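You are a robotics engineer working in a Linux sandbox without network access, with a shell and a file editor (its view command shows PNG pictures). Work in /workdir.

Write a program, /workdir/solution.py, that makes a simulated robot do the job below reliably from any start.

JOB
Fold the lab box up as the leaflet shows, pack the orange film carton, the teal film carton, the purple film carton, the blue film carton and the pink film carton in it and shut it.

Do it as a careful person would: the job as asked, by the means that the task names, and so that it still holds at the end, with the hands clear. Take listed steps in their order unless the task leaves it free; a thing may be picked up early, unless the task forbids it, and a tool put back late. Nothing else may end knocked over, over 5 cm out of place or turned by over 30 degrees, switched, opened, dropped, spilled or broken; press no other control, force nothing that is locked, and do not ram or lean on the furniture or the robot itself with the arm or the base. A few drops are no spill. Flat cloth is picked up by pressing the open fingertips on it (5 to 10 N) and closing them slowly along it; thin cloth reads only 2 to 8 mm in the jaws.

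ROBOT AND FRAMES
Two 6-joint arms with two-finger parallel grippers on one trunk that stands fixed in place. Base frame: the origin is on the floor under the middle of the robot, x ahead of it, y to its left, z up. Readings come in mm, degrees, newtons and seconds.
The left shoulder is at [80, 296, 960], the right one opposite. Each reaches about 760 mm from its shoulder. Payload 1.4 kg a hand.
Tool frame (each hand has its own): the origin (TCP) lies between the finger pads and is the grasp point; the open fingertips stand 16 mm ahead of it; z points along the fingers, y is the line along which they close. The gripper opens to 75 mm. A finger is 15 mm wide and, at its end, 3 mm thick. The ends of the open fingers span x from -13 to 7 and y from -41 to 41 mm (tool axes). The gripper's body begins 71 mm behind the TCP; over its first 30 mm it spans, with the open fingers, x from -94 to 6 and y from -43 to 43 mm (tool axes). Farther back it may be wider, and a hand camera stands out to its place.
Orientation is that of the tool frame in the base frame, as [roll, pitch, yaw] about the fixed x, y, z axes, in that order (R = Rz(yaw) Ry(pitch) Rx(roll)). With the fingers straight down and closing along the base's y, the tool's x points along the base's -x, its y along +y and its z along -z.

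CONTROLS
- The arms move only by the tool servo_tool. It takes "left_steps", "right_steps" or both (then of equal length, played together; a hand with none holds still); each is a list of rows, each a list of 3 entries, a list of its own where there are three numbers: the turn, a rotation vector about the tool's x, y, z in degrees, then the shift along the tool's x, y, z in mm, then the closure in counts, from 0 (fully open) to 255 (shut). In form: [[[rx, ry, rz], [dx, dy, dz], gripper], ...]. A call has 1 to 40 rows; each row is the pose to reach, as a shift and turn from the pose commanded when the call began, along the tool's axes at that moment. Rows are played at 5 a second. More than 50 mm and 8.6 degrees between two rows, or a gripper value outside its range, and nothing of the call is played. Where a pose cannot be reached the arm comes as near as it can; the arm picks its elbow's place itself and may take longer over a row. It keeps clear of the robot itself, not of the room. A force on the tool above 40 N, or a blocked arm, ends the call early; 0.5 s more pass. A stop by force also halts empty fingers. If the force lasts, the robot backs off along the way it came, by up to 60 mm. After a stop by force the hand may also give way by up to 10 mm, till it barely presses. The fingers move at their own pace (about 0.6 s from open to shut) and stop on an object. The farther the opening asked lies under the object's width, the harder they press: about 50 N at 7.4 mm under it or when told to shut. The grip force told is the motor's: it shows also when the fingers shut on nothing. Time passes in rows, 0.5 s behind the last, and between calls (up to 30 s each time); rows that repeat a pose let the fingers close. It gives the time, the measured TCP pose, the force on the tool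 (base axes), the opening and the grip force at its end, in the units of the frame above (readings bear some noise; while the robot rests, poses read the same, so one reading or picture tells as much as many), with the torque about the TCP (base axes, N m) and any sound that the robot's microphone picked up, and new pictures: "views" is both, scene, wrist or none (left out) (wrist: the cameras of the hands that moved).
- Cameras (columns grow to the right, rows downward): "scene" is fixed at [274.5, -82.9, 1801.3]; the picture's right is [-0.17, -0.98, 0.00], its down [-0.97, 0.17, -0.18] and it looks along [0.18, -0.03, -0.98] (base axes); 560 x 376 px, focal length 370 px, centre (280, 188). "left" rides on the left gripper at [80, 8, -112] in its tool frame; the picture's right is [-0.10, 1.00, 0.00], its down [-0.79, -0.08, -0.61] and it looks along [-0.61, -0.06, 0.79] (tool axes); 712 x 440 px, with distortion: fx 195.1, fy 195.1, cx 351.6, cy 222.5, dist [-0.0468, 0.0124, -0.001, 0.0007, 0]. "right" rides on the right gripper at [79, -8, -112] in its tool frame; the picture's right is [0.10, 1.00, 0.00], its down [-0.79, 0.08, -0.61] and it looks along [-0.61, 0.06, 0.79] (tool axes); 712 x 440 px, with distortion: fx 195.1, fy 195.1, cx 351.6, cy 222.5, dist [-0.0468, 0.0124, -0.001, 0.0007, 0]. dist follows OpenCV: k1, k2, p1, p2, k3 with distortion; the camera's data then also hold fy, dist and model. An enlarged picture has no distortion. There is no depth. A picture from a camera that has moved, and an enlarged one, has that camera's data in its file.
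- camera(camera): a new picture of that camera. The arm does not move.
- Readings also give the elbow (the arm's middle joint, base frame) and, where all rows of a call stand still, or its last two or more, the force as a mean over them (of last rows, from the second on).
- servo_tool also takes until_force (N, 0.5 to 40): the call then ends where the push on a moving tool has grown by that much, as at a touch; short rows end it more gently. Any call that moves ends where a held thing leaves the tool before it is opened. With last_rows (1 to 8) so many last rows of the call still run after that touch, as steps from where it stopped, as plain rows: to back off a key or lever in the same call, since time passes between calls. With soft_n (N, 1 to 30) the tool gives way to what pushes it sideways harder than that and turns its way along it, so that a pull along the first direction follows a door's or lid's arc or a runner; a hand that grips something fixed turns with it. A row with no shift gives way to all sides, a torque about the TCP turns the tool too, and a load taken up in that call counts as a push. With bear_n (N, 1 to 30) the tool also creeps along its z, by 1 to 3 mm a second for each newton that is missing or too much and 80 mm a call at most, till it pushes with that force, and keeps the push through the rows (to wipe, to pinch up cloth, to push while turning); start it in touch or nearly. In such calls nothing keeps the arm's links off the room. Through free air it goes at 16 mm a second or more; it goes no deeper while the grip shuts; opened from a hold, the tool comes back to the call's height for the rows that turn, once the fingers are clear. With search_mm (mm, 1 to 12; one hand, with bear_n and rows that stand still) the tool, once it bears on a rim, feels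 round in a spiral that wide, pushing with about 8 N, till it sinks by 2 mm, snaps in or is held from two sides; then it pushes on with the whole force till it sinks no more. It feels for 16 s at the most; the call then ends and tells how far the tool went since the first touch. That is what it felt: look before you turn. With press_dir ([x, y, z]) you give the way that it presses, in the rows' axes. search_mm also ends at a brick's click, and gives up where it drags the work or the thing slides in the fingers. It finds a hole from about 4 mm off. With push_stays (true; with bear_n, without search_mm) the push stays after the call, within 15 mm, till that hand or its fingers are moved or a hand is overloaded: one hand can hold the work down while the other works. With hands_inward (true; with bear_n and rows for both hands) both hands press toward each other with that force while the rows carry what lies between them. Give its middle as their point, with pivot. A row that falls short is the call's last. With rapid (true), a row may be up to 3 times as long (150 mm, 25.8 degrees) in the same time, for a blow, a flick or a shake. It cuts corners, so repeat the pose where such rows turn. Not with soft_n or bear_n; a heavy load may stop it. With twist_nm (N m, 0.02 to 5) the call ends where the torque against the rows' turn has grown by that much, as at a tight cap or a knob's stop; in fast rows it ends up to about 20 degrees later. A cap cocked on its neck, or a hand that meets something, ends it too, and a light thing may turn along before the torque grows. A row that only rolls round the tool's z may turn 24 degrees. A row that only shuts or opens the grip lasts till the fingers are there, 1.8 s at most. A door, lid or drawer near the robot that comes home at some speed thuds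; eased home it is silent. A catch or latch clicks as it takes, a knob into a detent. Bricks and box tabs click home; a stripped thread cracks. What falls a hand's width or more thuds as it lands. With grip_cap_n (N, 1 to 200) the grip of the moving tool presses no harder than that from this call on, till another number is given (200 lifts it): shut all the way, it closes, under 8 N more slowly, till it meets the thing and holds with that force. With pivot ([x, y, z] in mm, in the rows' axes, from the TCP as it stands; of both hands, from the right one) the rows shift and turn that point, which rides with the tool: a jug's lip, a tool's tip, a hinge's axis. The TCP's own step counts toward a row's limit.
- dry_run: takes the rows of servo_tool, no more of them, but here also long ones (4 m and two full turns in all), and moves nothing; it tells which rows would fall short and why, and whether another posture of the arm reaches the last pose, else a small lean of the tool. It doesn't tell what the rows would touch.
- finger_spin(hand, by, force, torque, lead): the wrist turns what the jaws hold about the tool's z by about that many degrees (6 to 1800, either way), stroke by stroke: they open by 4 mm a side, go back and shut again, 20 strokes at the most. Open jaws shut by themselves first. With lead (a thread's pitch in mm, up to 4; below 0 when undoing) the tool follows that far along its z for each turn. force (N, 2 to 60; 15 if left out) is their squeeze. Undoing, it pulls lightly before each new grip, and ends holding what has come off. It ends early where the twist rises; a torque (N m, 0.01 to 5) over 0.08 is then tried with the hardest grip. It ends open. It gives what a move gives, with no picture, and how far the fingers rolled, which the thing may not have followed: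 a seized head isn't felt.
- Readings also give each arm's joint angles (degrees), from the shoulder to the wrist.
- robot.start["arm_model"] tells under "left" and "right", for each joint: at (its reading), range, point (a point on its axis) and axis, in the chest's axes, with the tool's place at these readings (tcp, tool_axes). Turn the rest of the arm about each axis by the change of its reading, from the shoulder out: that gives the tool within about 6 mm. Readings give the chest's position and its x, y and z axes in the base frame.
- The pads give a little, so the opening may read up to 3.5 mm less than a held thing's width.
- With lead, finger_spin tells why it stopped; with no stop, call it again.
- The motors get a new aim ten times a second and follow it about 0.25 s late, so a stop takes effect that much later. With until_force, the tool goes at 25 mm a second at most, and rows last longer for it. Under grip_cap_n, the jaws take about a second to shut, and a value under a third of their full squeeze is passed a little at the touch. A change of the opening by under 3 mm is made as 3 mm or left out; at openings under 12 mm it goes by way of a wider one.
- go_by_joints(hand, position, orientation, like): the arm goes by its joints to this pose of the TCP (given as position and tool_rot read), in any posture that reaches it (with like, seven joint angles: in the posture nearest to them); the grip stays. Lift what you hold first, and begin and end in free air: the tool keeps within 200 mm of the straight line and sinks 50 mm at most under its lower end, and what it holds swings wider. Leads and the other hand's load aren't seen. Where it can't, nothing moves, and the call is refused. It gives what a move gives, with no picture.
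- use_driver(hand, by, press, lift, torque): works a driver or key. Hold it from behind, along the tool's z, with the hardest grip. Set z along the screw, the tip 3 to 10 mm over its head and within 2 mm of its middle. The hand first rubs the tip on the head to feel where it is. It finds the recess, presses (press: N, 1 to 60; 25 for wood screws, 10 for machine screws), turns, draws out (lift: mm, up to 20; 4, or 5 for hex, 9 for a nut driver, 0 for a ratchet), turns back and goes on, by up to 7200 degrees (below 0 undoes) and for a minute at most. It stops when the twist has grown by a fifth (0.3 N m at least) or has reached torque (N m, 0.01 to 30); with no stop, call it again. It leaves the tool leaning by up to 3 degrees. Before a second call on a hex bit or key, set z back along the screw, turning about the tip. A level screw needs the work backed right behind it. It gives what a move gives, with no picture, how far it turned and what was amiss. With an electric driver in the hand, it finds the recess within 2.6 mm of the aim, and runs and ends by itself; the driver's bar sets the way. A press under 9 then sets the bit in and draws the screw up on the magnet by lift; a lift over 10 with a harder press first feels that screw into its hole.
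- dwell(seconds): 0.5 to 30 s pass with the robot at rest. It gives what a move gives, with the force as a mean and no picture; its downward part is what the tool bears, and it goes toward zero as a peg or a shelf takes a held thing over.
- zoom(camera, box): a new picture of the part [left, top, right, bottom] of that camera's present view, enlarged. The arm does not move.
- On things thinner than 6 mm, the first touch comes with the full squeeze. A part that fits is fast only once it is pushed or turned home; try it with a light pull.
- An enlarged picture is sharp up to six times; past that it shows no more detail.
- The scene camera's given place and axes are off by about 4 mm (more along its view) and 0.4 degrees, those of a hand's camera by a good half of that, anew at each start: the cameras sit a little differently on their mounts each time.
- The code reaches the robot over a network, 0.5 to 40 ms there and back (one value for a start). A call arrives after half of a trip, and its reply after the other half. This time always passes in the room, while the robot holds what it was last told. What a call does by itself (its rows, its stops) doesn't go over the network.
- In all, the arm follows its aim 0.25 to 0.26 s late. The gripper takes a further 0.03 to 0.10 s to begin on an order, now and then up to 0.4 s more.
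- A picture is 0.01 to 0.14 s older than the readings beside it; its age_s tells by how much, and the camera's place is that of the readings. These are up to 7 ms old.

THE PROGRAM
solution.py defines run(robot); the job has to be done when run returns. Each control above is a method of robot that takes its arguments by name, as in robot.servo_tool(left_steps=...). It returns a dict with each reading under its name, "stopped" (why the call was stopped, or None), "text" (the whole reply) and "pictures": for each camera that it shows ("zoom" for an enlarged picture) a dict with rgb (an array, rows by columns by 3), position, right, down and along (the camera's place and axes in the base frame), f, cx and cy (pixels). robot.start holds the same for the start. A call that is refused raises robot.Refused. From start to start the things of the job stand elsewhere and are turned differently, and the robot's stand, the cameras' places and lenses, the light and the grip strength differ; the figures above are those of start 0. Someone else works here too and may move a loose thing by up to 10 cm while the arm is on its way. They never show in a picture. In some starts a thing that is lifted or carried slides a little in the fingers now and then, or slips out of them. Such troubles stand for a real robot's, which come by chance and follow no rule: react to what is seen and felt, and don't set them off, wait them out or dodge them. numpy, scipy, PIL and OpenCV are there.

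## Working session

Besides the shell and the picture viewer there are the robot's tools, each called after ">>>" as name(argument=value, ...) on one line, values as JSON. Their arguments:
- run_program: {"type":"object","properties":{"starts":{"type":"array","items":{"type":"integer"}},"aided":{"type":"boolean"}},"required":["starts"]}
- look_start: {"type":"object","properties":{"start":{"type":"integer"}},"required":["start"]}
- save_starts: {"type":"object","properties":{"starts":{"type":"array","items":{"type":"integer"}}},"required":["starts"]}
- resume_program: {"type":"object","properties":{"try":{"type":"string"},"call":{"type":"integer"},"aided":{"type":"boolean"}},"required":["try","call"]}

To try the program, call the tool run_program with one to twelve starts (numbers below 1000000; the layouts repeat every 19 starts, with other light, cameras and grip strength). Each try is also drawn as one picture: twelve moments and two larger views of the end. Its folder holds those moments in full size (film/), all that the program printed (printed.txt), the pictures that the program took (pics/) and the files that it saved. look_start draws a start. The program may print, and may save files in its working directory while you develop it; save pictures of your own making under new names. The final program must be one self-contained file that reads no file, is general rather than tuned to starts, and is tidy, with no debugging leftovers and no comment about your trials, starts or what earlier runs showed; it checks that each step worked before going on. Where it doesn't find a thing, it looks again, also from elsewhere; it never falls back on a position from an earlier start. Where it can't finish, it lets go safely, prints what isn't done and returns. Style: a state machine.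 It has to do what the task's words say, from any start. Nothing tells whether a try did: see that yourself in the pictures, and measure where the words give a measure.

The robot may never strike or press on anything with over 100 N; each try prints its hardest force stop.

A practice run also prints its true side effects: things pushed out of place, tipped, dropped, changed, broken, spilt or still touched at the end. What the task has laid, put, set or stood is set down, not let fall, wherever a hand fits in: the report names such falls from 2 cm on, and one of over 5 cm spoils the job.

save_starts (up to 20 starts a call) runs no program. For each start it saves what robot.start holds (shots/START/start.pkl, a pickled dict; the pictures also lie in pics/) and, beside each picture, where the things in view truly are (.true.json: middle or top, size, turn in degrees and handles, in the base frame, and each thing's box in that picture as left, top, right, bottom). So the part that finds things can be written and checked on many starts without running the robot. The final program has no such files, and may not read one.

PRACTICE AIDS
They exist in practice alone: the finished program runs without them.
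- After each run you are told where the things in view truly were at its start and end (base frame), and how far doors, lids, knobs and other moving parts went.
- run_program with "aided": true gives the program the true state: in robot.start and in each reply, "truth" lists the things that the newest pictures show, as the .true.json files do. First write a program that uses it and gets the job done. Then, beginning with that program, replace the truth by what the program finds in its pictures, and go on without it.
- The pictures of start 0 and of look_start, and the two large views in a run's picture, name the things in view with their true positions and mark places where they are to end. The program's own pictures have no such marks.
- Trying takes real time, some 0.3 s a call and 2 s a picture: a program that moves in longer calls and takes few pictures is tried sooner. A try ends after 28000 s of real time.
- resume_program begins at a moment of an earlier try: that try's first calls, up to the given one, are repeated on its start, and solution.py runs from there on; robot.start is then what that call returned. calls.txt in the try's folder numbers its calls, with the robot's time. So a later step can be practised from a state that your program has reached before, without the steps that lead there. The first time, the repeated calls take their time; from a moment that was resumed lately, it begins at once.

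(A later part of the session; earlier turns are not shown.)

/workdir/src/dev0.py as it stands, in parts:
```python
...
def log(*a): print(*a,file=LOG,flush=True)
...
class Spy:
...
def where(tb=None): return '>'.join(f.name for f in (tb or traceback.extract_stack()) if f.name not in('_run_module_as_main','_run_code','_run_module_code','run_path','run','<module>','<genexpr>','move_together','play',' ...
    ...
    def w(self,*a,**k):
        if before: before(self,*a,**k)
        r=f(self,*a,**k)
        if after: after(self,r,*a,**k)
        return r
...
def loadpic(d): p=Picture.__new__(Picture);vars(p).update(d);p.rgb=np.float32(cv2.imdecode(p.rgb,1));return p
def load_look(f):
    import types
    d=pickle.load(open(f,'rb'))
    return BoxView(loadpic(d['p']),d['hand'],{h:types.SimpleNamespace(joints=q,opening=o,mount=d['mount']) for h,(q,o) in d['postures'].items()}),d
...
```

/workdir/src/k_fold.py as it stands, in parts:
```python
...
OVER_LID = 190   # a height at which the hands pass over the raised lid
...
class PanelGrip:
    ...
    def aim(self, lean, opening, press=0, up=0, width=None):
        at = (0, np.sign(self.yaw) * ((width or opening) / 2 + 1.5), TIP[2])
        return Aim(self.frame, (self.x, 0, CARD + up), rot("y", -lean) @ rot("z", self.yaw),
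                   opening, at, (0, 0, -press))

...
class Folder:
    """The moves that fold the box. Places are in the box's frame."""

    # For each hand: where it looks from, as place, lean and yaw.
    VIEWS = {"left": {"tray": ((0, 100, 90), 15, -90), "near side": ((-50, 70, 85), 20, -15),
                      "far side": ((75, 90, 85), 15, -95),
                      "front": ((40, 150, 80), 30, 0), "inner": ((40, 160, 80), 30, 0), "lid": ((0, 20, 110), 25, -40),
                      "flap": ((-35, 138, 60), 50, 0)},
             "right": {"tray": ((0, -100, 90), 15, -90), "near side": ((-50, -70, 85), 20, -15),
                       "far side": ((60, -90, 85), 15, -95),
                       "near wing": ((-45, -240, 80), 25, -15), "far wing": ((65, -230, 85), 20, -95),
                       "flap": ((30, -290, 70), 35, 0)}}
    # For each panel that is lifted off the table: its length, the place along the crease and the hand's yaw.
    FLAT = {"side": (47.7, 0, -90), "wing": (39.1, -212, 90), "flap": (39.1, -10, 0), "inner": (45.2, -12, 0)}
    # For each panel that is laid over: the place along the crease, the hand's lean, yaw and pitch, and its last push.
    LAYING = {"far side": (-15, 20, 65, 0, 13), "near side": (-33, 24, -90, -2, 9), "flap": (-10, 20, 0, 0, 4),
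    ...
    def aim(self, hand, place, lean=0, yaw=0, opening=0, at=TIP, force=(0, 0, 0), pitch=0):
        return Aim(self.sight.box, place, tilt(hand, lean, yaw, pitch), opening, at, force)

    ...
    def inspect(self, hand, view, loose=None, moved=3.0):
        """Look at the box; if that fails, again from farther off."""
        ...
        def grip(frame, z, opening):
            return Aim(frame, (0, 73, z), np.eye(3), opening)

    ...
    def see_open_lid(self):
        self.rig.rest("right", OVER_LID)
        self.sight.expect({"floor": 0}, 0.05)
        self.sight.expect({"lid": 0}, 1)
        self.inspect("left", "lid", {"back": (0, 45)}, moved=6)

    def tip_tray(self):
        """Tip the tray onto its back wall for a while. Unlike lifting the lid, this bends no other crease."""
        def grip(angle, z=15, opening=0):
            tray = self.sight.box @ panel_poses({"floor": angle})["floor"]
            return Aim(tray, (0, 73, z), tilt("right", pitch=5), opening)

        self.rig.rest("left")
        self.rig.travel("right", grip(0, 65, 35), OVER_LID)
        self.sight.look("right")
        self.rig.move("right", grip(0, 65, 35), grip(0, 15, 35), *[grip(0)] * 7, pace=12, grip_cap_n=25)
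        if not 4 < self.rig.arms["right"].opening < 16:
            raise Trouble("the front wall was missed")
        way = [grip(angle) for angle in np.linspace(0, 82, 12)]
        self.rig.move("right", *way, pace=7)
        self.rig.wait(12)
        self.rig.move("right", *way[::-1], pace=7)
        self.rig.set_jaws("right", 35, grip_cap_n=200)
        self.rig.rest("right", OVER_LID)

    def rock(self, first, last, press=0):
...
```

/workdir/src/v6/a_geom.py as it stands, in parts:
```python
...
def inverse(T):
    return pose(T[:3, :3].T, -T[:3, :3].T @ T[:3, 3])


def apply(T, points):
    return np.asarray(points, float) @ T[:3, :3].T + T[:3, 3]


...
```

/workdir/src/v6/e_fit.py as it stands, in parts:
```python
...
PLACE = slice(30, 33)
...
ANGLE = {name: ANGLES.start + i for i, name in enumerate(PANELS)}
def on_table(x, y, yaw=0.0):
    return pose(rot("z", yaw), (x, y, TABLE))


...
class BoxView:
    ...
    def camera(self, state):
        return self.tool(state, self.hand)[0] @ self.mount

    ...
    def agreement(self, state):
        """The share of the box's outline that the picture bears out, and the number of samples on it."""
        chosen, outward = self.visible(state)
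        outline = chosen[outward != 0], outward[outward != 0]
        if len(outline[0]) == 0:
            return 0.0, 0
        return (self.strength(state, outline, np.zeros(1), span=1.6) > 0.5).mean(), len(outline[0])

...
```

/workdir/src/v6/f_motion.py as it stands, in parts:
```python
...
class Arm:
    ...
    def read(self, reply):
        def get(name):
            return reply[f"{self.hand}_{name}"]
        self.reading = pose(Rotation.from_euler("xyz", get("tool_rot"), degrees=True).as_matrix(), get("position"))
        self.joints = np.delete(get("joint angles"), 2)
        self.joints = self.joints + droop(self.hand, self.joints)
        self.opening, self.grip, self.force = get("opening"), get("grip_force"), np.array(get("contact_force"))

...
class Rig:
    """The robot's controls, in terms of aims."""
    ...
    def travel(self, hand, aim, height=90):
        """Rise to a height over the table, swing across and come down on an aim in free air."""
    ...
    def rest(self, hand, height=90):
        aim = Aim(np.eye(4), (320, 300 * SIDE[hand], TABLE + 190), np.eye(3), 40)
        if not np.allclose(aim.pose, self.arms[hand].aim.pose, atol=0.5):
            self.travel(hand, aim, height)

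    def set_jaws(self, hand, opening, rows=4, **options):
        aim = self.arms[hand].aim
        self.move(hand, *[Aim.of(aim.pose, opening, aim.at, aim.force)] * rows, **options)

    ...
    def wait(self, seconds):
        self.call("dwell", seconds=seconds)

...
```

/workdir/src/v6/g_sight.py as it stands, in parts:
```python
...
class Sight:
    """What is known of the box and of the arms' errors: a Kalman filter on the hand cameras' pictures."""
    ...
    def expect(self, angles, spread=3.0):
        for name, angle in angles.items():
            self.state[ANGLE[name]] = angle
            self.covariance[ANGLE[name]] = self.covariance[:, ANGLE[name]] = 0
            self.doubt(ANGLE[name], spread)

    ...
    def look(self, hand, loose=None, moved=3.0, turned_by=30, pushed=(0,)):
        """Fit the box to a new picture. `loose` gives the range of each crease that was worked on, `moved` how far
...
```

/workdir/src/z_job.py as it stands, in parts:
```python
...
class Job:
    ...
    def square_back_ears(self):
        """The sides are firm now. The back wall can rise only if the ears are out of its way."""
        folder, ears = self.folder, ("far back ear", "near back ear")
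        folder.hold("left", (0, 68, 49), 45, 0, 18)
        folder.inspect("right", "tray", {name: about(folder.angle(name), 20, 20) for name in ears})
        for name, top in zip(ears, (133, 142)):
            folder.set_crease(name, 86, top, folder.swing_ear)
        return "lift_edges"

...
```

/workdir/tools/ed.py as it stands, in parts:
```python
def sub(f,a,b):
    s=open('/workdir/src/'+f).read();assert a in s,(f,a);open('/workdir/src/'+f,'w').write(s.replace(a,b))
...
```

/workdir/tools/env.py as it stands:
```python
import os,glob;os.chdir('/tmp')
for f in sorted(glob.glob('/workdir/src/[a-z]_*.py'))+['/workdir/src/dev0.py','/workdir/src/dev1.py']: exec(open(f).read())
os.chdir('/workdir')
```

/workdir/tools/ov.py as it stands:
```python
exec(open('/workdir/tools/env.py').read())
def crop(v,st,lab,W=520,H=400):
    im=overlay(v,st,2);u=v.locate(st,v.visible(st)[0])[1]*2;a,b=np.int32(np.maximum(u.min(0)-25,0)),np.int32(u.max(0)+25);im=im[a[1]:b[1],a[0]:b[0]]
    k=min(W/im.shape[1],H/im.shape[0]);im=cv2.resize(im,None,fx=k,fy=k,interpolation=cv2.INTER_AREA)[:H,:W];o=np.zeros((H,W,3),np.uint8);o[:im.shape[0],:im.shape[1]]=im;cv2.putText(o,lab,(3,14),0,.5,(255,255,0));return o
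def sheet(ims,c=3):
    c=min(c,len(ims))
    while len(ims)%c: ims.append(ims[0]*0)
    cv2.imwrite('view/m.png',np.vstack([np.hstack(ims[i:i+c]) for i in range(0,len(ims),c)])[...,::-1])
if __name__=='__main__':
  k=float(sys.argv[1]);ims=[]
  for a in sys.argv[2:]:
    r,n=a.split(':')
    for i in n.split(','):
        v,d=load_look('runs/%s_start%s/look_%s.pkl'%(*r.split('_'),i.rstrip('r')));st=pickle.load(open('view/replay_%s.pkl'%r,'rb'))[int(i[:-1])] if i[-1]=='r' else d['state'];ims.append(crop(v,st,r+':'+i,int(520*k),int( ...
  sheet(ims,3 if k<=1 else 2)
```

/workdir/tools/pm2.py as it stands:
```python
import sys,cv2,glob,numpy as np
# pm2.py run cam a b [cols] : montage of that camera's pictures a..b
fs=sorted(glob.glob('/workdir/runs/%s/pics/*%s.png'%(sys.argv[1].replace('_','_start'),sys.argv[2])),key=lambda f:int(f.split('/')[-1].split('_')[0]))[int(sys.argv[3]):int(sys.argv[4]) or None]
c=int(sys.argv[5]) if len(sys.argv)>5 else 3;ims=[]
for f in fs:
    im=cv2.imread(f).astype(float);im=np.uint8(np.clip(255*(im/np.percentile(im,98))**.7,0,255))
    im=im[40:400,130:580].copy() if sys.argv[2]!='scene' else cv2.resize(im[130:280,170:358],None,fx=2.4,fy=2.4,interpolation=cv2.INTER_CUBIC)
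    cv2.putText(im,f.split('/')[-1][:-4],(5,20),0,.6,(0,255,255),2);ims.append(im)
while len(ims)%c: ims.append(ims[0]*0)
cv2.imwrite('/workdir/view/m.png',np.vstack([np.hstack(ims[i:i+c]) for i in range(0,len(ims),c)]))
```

View /workdir/view/m.png

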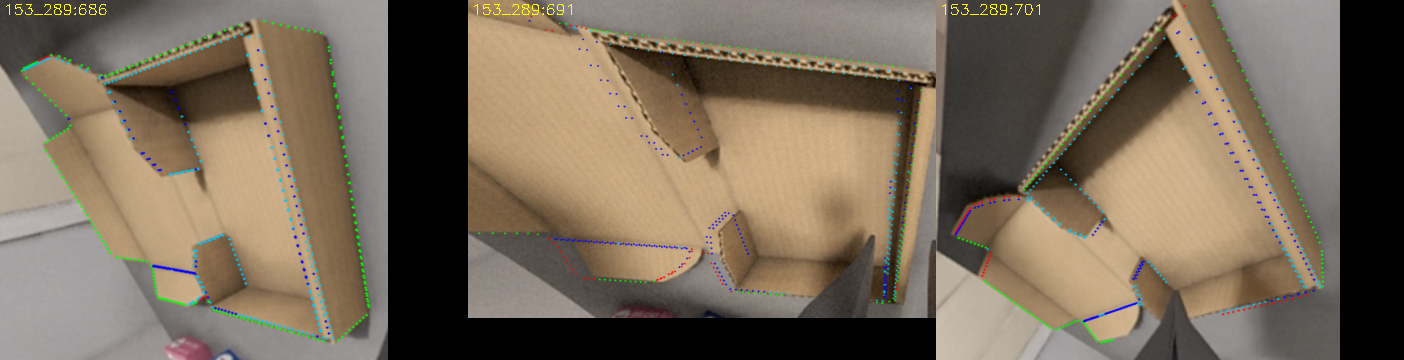

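```bash
cd /workdir && cat > /tmp/b.py <<'E'
exec(open('/workdir/tools/env.py').read())
import types
for run in sorted(glob.glob('runs/%s*'%sys.argv[1])):
    o=[]
    for f in sorted(glob.glob(run+'/look_*.pkl'),key=lambda f:int(f.split('_')[-1][:-4])):
        d=pickle.load(open(f,'rb'));w=d['where']
        if 'crease_back' in w and 'carry' not in w:
            v,d=load_look(f);t=d['things']['lab box'];g=v.agreement(d['state'])[0]
            rel=lambda s:inverse(on_table(*s[PLACE]))@v.camera(s)@inverse(v.mount)
            o.append('%s%s %.2f'%(f.split('_')[-1][:-4],'T' if 'tip_tray' in w else 'H' if 'hold' in w else 's',g)+(' %s'%(rel(d['state'])-rel(d['prior']))[:3,3].round().astype(int) if 'tip_tray' in w else ''))
    print(run[-3:],'; '.join(o))
E
python3 /tmp/b.py 153
cat > src/x2.py <<'E'
def tell(tag='',hand='right'):
    seen=set()
    for c in('scene','right'): S.camera(camera=c);seen|=set(S.seen)
    B=inverse(JOB.sight.box);m=JOB.rig.arms[hand]
    log('  T',S.n,tag,[round(S.ang[n]) if n in seen else None for n in('back','front','rim','inner')],apply(B@m.aim.pose,m.aim.at).round().astype(int),apply(B@m.pose,m.aim.at).round().astype(int),m.force.round().astype(int),'o%.1f g%.0f'%(m.opening,m.grip),S.things['lab box']['centre'],S.things['lab box']['yaw'],m.joints.round())
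def go(tag):
    mv=Rig.move
    def move(self,hand,*aims,**k):
        if where().endswith('tip_tray') and 'grip_cap_n' in k:
            tell();mv(self,hand,*aims,**k);tell();self.wait(1);tell();raise Halt
        mv(self,hand,*aims,**k)
    Rig.move=move
    JOB.run(tag)
E
./mk 'FROM="153_start289@670";FATAL=False' x2
```

```text
282 615s 0.99; 631T 0.99 [ 1 -1  1]; 641H 0.60; 648s 1.00; 721s 0.99; 737T 0.99 [ 0 -1  0]; 747H 0.99; 754s 0.99
283 645s 1.00; 661T 0.99 [ 0 -3  2]; 671H 0.54; 678s 1.00; 751s 0.99; 767T 0.96 [-3 -3  0]; 777H 1.00; 784s 1.00
284 626s 1.00; 642T 0.99 [ 1 -3  0]; 652H 0.55; 659s 1.00; 732s 0.99; 748T 0.99 [-2 -2  1]; 758H 1.00; 765s 1.00
285 670s 1.00; 686T 0.99 [ 1 -4  1]; 696H 0.54; 703s 1.00; 776s 0.91; 792T 0.98 [ 0 -3  1]; 802H 1.00; 809s 0.97
286 668s 1.00; 684T 0.99 [-1 -1  1]; 694H 0.54; 701s 1.00; 774s 0.99; 790T 1.00 [-2 -2  0]; 800H 0.85; 807s 0.99
287 693s 1.00; 709T 0.99 [ 1 -4  1]; 719H 0.55; 726s 0.84; 799s 0.74; 815T 1.00 [-1 -4  0]; 825H 0.98; 832s 1.00
288 658s 1.00; 674T 0.99 [ 3 -3  1]; 684H 0.60; 691s 1.00; 764s 1.00; 780T 0.83 [ 0 -4  0]; 790H 1.00; 797s 1.00
289 675s 1.00; 691T 0.78 [1 4 1]; 701s 0.83; 717T 0.85 [-1 -4  0]; 727H 0.54; 734s 0.75; 807s 1.00; 823T 0.98 [ 1 -4  1]; 833H 0.99; 840s 1.00
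```

>>> resume_program(try="153_start289", call=670, aided=true)

```text
start 289: the program ran to its end; ended at 1536 s after 31 calls; force stops 1, the hardest at 40 N; side effects: lab box front is still touched; lab box inner is still touched; picture: runs/154_start289/film.png
truly, at the start (base frame, mm): lab box middle [332.0, 152.0, 741.0], turned -179.0 degrees; orange film carton middle [531.0, 88.0, 754.0], turned 21.0 degrees; lab box inside top [332.0, 151.0, 743.0], turned -179.0 degrees; teal film carton middle [627.0, 211.0, 754.0], turned -11.0 degrees; purple film carton middle [522.0, 15.0, 754.0], turned -11.0 degrees; blue film carton middle [504.0, -87.0, 758.0], turned -10.0 degrees; pink film carton middle [524.0, -215.0, 758.0], turned 40.0 degrees; lab box right side middle [226.0, 151.0, 741.0], turned to -0.0 degrees (shut 90.0, open 0.0); lab box front wall middle [330.0, 253.0, 741.0], turned to -0.0 degrees (shut 90.0, open 0.0); lab box right front ear middle [225.0, 254.0, 741.0], turned to -0.0 degrees (shut 90.0, open 0.0); lab box wall top middle [330.0, 281.0, 741.0], turned to -0.0 degrees (shut 90.0, open 0.0); lab box back wall middle [333.0, 52.0, 741.0], turned to -0.0 degrees (shut 90.0, open 0.0); lab box right back ear middle [228.0, 51.0, 741.0], turned to 0.0 degrees (shut 90.0, open 0.0); lab box inner wall middle [330.0, 308.0, 741.0], turned to 0.0 degrees (shut 90.0, open 0.0); lab box left side middle [437.0, 154.0, 741.0], turned to -0.0 degrees (shut 90.0, open 0.0); lab box left front ear middle [436.0, 256.0, 741.0], turned to -0.0 degrees (shut 90.0, open 0.0)
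truly, at the end (base frame, mm): lab box middle [335.0, 39.0, 741.0], turned 180.0 degrees; orange film carton middle [483.0, 297.0, 754.0], turned -75.0 degrees; lab box inside top [335.0, 37.0, 743.0], turned 180.0 degrees; teal film carton middle [543.0, 238.0, 754.0], turned -90.0 degrees; purple film carton middle [436.0, 381.0, 754.0], turned -61.0 degrees; blue film carton middle [558.0, -129.0, 758.0], turned 45.0 degrees; pink film carton middle [550.0, -224.0, 758.0], turned -90.0 degrees; lab box inner wall middle [335.0, 109.0, 766.0], turned to 95.1 degrees (shut 90.0, open 0.0); lab box front wall middle [335.0, 115.0, 766.0], turned to 89.6 degrees (shut 90.0, open 0.0); lab box wall top middle [335.0, 112.0, 790.0], turned to 85.4 degrees (shut 90.0, open 0.0); lab box right front ear middle [282.0, 112.0, 766.0], turned to 89.6 degrees (shut 90.0, open 0.0); lab box right side middle [253.0, 39.0, 766.0], turned to 89.4 degrees (shut 90.0, open 0.0); lab box left side middle [417.0, 39.0, 766.0], turned to 89.4 degrees (shut 90.0, open 0.0); lab box right back ear middle [280.0, -34.0, 766.0], turned to 91.3 degrees (shut 90.0, open 0.0); lab box left back ear middle [390.0, -34.0, 766.0], turned to 91.4 degrees (shut 90.0, open 0.0); lab box back wall middle [335.0, -62.0, 741.0], turned to -0.0 degrees (shut 90.0, open 0.0)
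truly, parts that move: lab box right side turns from 90 (shut) to 0 (open) degrees: -0 at the start, -0 to 145.7 on the way, 89.4 at the end; lab box front wall turns from 90 (shut) to 0 (open) degrees: -0 at the start, -0.1 to 90.6 on the way, 89.6 at the end; lab box right front ear turns from 90 (shut) to 0 (open) degrees: -0 at the start, -26.8 to 143.8 on the way, 89.6 at the end; lab box wall top turns from 90 (shut) to 0 (open) degrees: -0 at the start, -0.4 to 92.4 on the way, 85.4 at the end; lab box back wall turns from 90 (shut) to 0 (open) degrees: -0 at the start, -0.7 to 0.1 on the way, -0 at the end; lab box right back ear turns from 90 (shut) to 0 (open) degrees: 0 at the start, -26.8 to 154.2 on the way, 91.3 at the end; lab box inner wall turns from 90 (shut) to 0 (open) degrees: 0 at the start, 0 to 125.4 on the way, 95.1 at the end; lab box left side turns from 90 (shut) to 0 (open) degrees: -0 at the start, -0 to 146.8 on the way, 89.4 at the end
```

```bash
cd /workdir; cat runs/154*/log.txt | cut -c1-200; python3 tools/pm2.py 154_289 right -3 0
```

```text
# raise_back_wall 671 t=1491
  look 676 l  1.00 161 [ 3 -4  0] back 2/?
  T 694  [0, 89, 85, 94] [ 0 70 65] [ 4 71 69] [-5 -8 -1] o35.0 g0 [335.0, 41.0, 742.0] 180.0 [56. 61. 48. 64. 95. 54.]
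  T 697  [0, 90, 85, 95] [ 0 73 15] [-2 74 14] [ 0 -1  2] o9.0 g22 [335.0, 39.0, 741.0] 180.0 [56. 65. 53. 56. 95. 54.]
  T 700  [0, 90, 85, 95] [ 0 73 15] [-2 74 14] [ 0 -1  2] o9.0 g22 [335.0, 39.0, 741.0] 180.0 [56. 65. 53. 56. 95. 54.]
END 701 t=1536 NS 89 front 90 NFE 90 rim 85 NBE 91 inner 95 FS 89 FFE 90 flap 37 FBE 91 FW 30 NW 36
```

```bash
cd /workdir && cat > /tmp/c.py <<'E'
import os;os.environ['OMP_NUM_THREADS']=os.environ['OPENBLAS_NUM_THREADS']='1'
exec(open('/workdir/tools/env.py').read())
import types,multiprocessing
NS=types.SimpleNamespace;cv2.setNumThreads(1)
def refit(f,**k):
    d=pickle.load(open(f,'rb'));p=loadpic(d['p'])
    rig=NS(arms={h:NS(joints=q,opening=o,mount=d['mount']) for h,(q,o) in d['postures'].items()},picture=lambda h:p)
    s=Sight(rig);s.state,s.covariance,s.postures=d['prior'].copy(),d['cov'].copy(),dict(d['old'])
    s.locked={"front": 88.5, "rim": 88, "inner": 91, "far side": 89.5, "near side": 89.5,"far front ear": 90, "near front ear": 90}
    s.expect(k.pop('expect',{}))
    a,kk=d['args'];s.look(d['hand'],a[0] if a else None,**k);v,st=s.last;t=d['things']['lab box']
    return '%.2f%s'%(v.agreement(st)[0],(st[PLACE][:2]-t['centre'][:2]).round().astype(int))
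def one(run):
    o=[]
    for f in sorted(glob.glob(run+'/look_*.pkl'),key=lambda f:int(f.split('_')[-1][:-4])):
        d=pickle.load(open(f,'rb'));w=d['where'];n=f.split('_')[-1][:-4];pr=(d['prior'][PLACE][:2]-d['things']['lab box']['centre'][:2]).round().astype(int)
        if 'tip_tray' in w: r=[refit(f),refit(f,pushed=(-6,0,6)),refit(f,moved=10)]
        elif 'see_open_lid' in w: r=[refit(f,moved=m) for m in(3,6,10)]
        else: continue
        if min(float(x[:4]) for x in r)<.96: o.append(' '.join([run[-3:],n,w[-18:],str(pr),*r]))
    return '\n'.join(o)
print('\n'.join(x for x in multiprocessing.Pool(4).map(one,sorted(glob.glob('runs/153*'))) if x))
E
python3 /tmp/c.py; python3 tools/ov.py 0.9 153_287:726,799 153_285:776
```

```text
283 661 ck_wall>tip_tray>a [ 1 -2] 0.99[ 2 -1] 0.99[ 2 -1] 0.87[ 7 -2]
284 642 ck_wall>tip_tray>a [ 1 -2] 0.99[ 2 -1] 0.99[ 2 -1] 0.90[  5 -14]
284 748 ck_wall>tip_tray>a [ 1 -2] 0.99[ 2 -1] 1.00[2 1] 0.72[  9 -11]
285 686 ck_wall>tip_tray>a [ 2 -3] 0.99[2 0] 0.99[3 1] 0.72[ 10 -11]
285 776 open_lid>inspect>a [-1 -4] 0.92[ 1 -3] 0.91[ 2 -3] 0.91[ 2 -3]
285 792 ck_wall>tip_tray>a [ 2 -3] 0.98[ 2 -1] 0.98[ 2 -1] 0.69[ 8 -3]
286 790 ck_wall>tip_tray>a [ 0 -1] 1.00[2 0] 1.00[2 0] 0.74[ 9 -2]
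287 709 ck_wall>tip_tray>a [ 1 -3] 0.99[ 1 -2] 0.99[ 1 -2] 0.78[  8 -13]
287 726 open_lid>inspect>a [ 1 -3] 0.86[ 5 -5] 0.84[ 6 -5] 0.83[ 7 -5]
287 729 open_lid>inspect>a [ 6 -5] 0.87[ 8 -5] 0.87[ 9 -5] 0.87[ 9 -5]
287 799 open_lid>inspect>a [ 1 -2] 0.77[ 8 -4] 0.74[ 6 -3] 0.77[ 8 -4]
287 815 ck_wall>tip_tray>a [ 1 -3] 1.00[ 1 -1] 1.00[1 1] 0.64[  8 -11]
288 674 ck_wall>tip_tray>a [ 0 -3] 0.99[-2 -3] 0.97[-1 -1] 0.85[ 5 -4]
288 780 ck_wall>tip_tray>a [ 2 -4] 0.83[ 2 -4] 0.83[ 2 -4] 0.77[  0 -12]
289 691 ck_wall>tip_tray>a [ 1 -2] 0.78[ 2 -6] 0.94[1 3] 0.86[ 8 -1]
289 701 open_lid>inspect>a [13  5] 0.99[ 1 -5] 0.83[ 5 -4] 0.99[ 2 -4]
289 717 ck_wall>tip_tray>a [ 6 -3] 0.85[ 5 -2] 0.85[ 5 -2] 0.84[ 5 -1]
289 734 open_lid>inspect>a [ 6 -1] 0.75[ 7 -4] 0.75[ 7 -5] 0.99[ 3 -3]
289 737 open_lid>inspect>a [ 7 -5] 0.74[ 7 -5] 0.74[ 7 -5] 0.99[ 4 -4]
289 823 ck_wall>tip_tray>a [ 1 -2] 0.98[2 0] 0.98[2 0] 0.70[ 8 -1]
```

View /workdir/view/m.png

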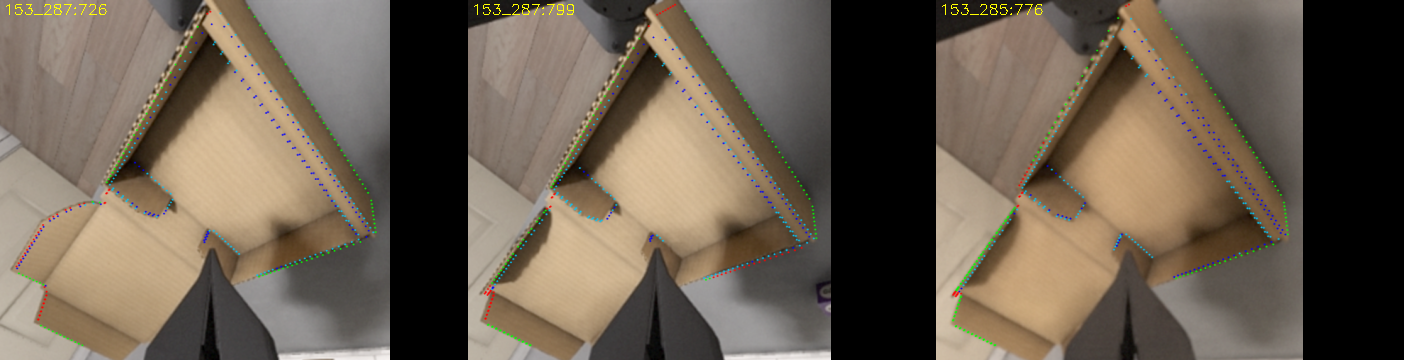

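```bash
cd /workdir && cat > /tmp/d.py <<'E'
s=open('/tmp/c.py').read();exec(s[:s.index('def refit')])
def one(run):
    o=[]
    for f in sorted(glob.glob(run+'/look_*.pkl'),key=lambda f:int(f.split('_')[-1][:-4])):
        d=pickle.load(open(f,'rb'));w=d['where'];n=f.split('_')[-1][:-4]
        if not('carry' in w and 'lift_edges' not in w): continue
        p=loadpic(d['p']);rig=NS(arms={h:NS(joints=q,opening=o,mount=d['mount']) for h,(q,o) in d['postures'].items()},picture=lambda h:p)
        s=Sight(rig);s.state,s.covariance,s.postures=d['prior'].copy(),d['cov'].copy(),dict(d['old'])
        s.locked={"front": 88.5, "rim": 88, "inner": 91, "far side": 89.5, "near side": 89.5,"far front ear": 90, "near front ear": 90}
        s.expect({'lid':0},1);s.look('left',{'back':(0,45)},moved=6);v,st=s.last;t=d['things']['lab box']
        o.append('%.2f %.0f/%.0f %d'%(v.agreement(st)[0],st[ANGLE['back']],d['prior'][ANGLE['back']],abs(st[PLACE][:2]-t['centre'][:2]).max()))
    return run[-3:]+' '+'; '.join(o)
print('\n'.join(multiprocessing.Pool(4).map(one,sorted(glob.glob('runs/153*')))))
E
python3 /tmp/d.py
```

```text
282 1.00 1/1 3; 1.00 1/1 1; 0.96 35/35 3; 0.99 34/35 2; 0.99 34/34 3; 0.99 34/34 2; 1.00 30/30 2; 1.00 30/30 1
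283 1.00 1/1 2; 1.00 1/1 1; 0.99 35/36 1; 0.96 35/35 2; 0.97 35/35 3; 0.96 35/35 2; 0.99 34/35 3; 1.00 34/34 1
284 1.00 1/1 2; 1.00 1/1 1; 0.99 35/36 2; 0.96 35/35 1; 0.97 30/31 3; 0.99 30/30 2; 1.00 30/31 2; 1.00 30/30 1
285 0.99 0/1 2; 0.99 1/1 2; 0.99 36/36 2; 0.98 35/36 1; 0.98 35/35 2; 1.00 35/35 2; 1.00 35/35 3; 1.00 34/35 3
286 1.00 1/1 0; 1.00 1/1 1; 0.96 35/35 1; 0.99 34/35 1; 0.99 34/34 2; 0.95 33/34 1; 1.00 30/31 1; 1.00 30/30 0
287 1.00 1/2 2; 1.00 1/2 1; 0.92 36/37 5; 0.99 35/37 2; 0.99 35/35 3; 0.88 34/35 4; 0.88 35/35 5; 1.00 34/35 2
288 1.00 1/1 3; 1.00 1/1 2; 0.95 35/34 4; 0.97 34/34 2; 0.87 34/35 3; 0.96 34/35 3; 1.00 31/31 3; 0.87 32/31 4
289 1.00 1/1 2; 1.00 1/1 1; 0.86 1/1 4; 0.88 1/1 5; 0.87 36/36 5; 0.85 36/36 4; 0.97 34/35 1; 0.97 34/35 1; 1.00 31/31 2; 1.00 31/31 2
```

```bash
cd /workdir && cat > /tmp/e.py <<'E'
exec(open('/workdir/tools/ed.py').read())
sub('k_fold.py','''"inner": ((40, 160, 80), 30, 0), "lid": ((0, 20, 110), 25, -40),
''','''"inner": ((40, 160, 80), 30, 0),
''')
sub('k_fold.py','self.inspect("left", "lid", {"back"','self.inspect("left", "front", {"back"')
sub('k_fold.py','''        self.rig.travel("right", grip(0, 65, 35), OVER_LID)
        self.sight.look("right")
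        self.rig.move("right", grip(0, 65, 35), grip(0, 15, 35), *[grip(0)] * 7, pace=12, grip_cap_n=25)
''','''        self.rig.travel("right", grip(0, 65, 52), OVER_LID)
        self.sight.look("right", pushed=(-6, 0, 6))
        self.rig.move("right", grip(0, 65, 52), grip(0, 15, 52), *[grip(0)] * 11, pace=12, grip_cap_n=25)
''')
sub('k_fold.py','''        self.rig.set_jaws("right", 35, grip_cap_n=200)
        self.rig.rest("right", OVER_LID)
''','''        self.rig.set_jaws("right", 52, grip_cap_n=200)
        self.rig.move("right", grip(0, 65, 52))
        self.rig.rest("right", OVER_LID)
        self.sight.expect({"back": 35})
''')
E
python3 /tmp/e.py; grep -B3 -A2 'passed its limit' runs/153*/log.txt runs/147_start28*/log.txt | grep -v tuck | sed -E 's/runs.//; s/.log.txt//; s/\(the readings.*CPM//' | cut -c1-170 | grep -v ' lid '; cat src/m_pack.py | sed -n 1,400p | grep -n 'rest(\|def '
```

```text
153_start284-  held 140 [5. 0. 0.] [0. 0. 0.] [-2 -2  3  0] 1
153_start284-# place_blank 146 t=212
153_start284-# fold_sides 169 t=261
153_start284:  TEXT 172 stopped in row 10 (left hand): the force on the tool passed its limit at 40 N  fold_sides>lift>stroke
153_start284:TROUBLE 172 stopped in row 10 (left hand): the force on the tool passed its limit at 40 N (the readings are from after the stop); the commanded pose is now t
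153_start284-  look 192 l  0.99 196 [4 3 0] FS 11/11
153_start284-  look 206 l  0.99 185 [4 2 0] FS 24/25
--
153_start287-# fold_sides 233 t=375
153_start287-  look 246 l  0.82 194  FS 10/12
153_start287-  look 260 l  0.81 181  FS 25/26
153_start287:  TEXT 266 stopped in row 15 (left hand): the force on the tool passed its limit at 40 N  fold_sides>lift>stroke
153_start287-  look 270 l  0.79 175 [4 2 0] FS 26/26
153_start287-  look 284 l  0.80 147 [4 2 0] FS 37/35
--
153_start288-  look 266 l  0.99 263  NS 12/11
153_start288-  look 280 l  0.99 216  NS 27/26
153_start288-  TEXT 285 stopped in row 2 (left hand): the held thing left the tool; CPM fold_sides>lift>stroke>persist
153_start288:  TEXT 286 stopped in row 6 (left hand): the force on the tool passed its limit at 40 N  fold_sides>lift>stroke>persist
153_start288-  look 290 l  0.99 214  NS 28/26
153_start288:  TEXT 295 stopped in row 2 (left hand): the force on the tool passed its limit at 40 N  fold_sides>lift>stroke>persist
153_start288-  look 305 l  1.00 210  NS 40/38
153_start288- lay NS 156
--
153_start289-  look 212 l  0.99 195 [4 2 0] FS 11/13
153_start289-  look 226 l  0.99 155 [4 1 0] FS 29/26
153_start289-  TEXT 231 stopped in row 2 (left hand): the held thing left the tool; CPM fold_sides>lift>stroke>persist
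153_start289:  TEXT 232 stopped in row 3 (left hand): the force on the tool passed its limit at 40 N  fold_sides>lift>stroke>persist
153_start289-  look 236 l  0.99 153 [5 2 0] FS 31/27
153_start289- lay FS 156
--
147_start280-  look 197 l  0.99 179  FS 23/26
147_start280-  TEXT 205 stopped in row 5 (left hand): the held thing left the tool; CPM fold_sides>lift>stroke
147_start280-  look 209 l  1.00 152  FS 29/28
147_start280:  TEXT 215 stopped in row 5 (left hand): the force on the tool passed its limit at 40 N  fold_sides>lift>stroke
147_start280-  look 219 l  0.99 146  FS 31/29
147_start280- lay FS 156
147_start280-  look 234 r  1.00 132  FS 89/87 FFE -20/-13 FBE -12/-13
147_start280-  look 270 l  0.99 254  NS 11/13
147_start280:  TEXT 276 stopped in row 19 (left hand): the force on the tool passed its limit at 40 N  fold_sides>lift>stroke
147_start280-  look 280 l  0.99 248  NS 11/11
147_start280-  look 293 l  0.99 207  NS 19/18
--
--
147_start281- lay FS 156
147_start281-  look 232 r  1.00 130  FS 86/87 FFE -20/-13 FBE -11/-13
147_start281-  look 269 l  0.99 248  NS 10/11
147_start281:  TEXT 274 stopped in row 2 (left hand): the force on the tool passed its limit at 40 N  fold_sides>lift>stroke>persist
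147_start281-  look 284 l  0.98 199  NS 26/25
147_start281-  look 298 l  1.00 201  NS 38/36
12:def corners_of(name, T):
16:def hand_fits(arm, T, opening, obstacles):
22:def tip_height(T, opening):
27:def awkwardness(pitch, lean, along):
34:    def __init__(self, size, hand, flip, hold, gap):
59:    def __init__(self, rig, sight):
66:    def camera_view(self, hand):
70:    def survey_aims(self, hand, stations=SURVEY):
74:    def take_turn(self, hand):
75:        self.rig.rest(other_hand(hand), self.clear_height())
77:    def clear_height(self):
80:    def search(self, views=()):
100:    def obstacles(self, name, state=None):
108:    def grasps(self, name):
112:    def fits(self, grasp, T, obstacles, opening=None):
117:    def free_spots(self, name, barred, near):
127:    def handy(self, name, open_box):
135:    def plan_move(self, name, barred, open_box):
149:    def plan_drag(self, name):
154:        def graspable(way):
177:    def next_place(self, name):
180:    def place_in_box(self, name):
184:    def plan_packing(self, name):
194:    def settle(self, hand, T, opening):
205:    def look_closely(self, hand, name):
216:    def approach(self, hand, name, tool, opening):
234:    def pull(self, name, hand, tool, way):
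236:        def on(s, up, press=0, pull=0, opening=0):
260:    def pick(self, name, grasp):
285:    def in_hand(self, hand, name, held):
297:    def put(self, hand, name, held, lowered, final):
310:    def lay_down(self, spot):
316:    def unload(self):
329:    def move(self, name, barred, open_box):
336:    def pack(self, name):
343:    def drag(self, name):
350:    def lay_in(self, turn):
362:    def check_box(self, hand):
```

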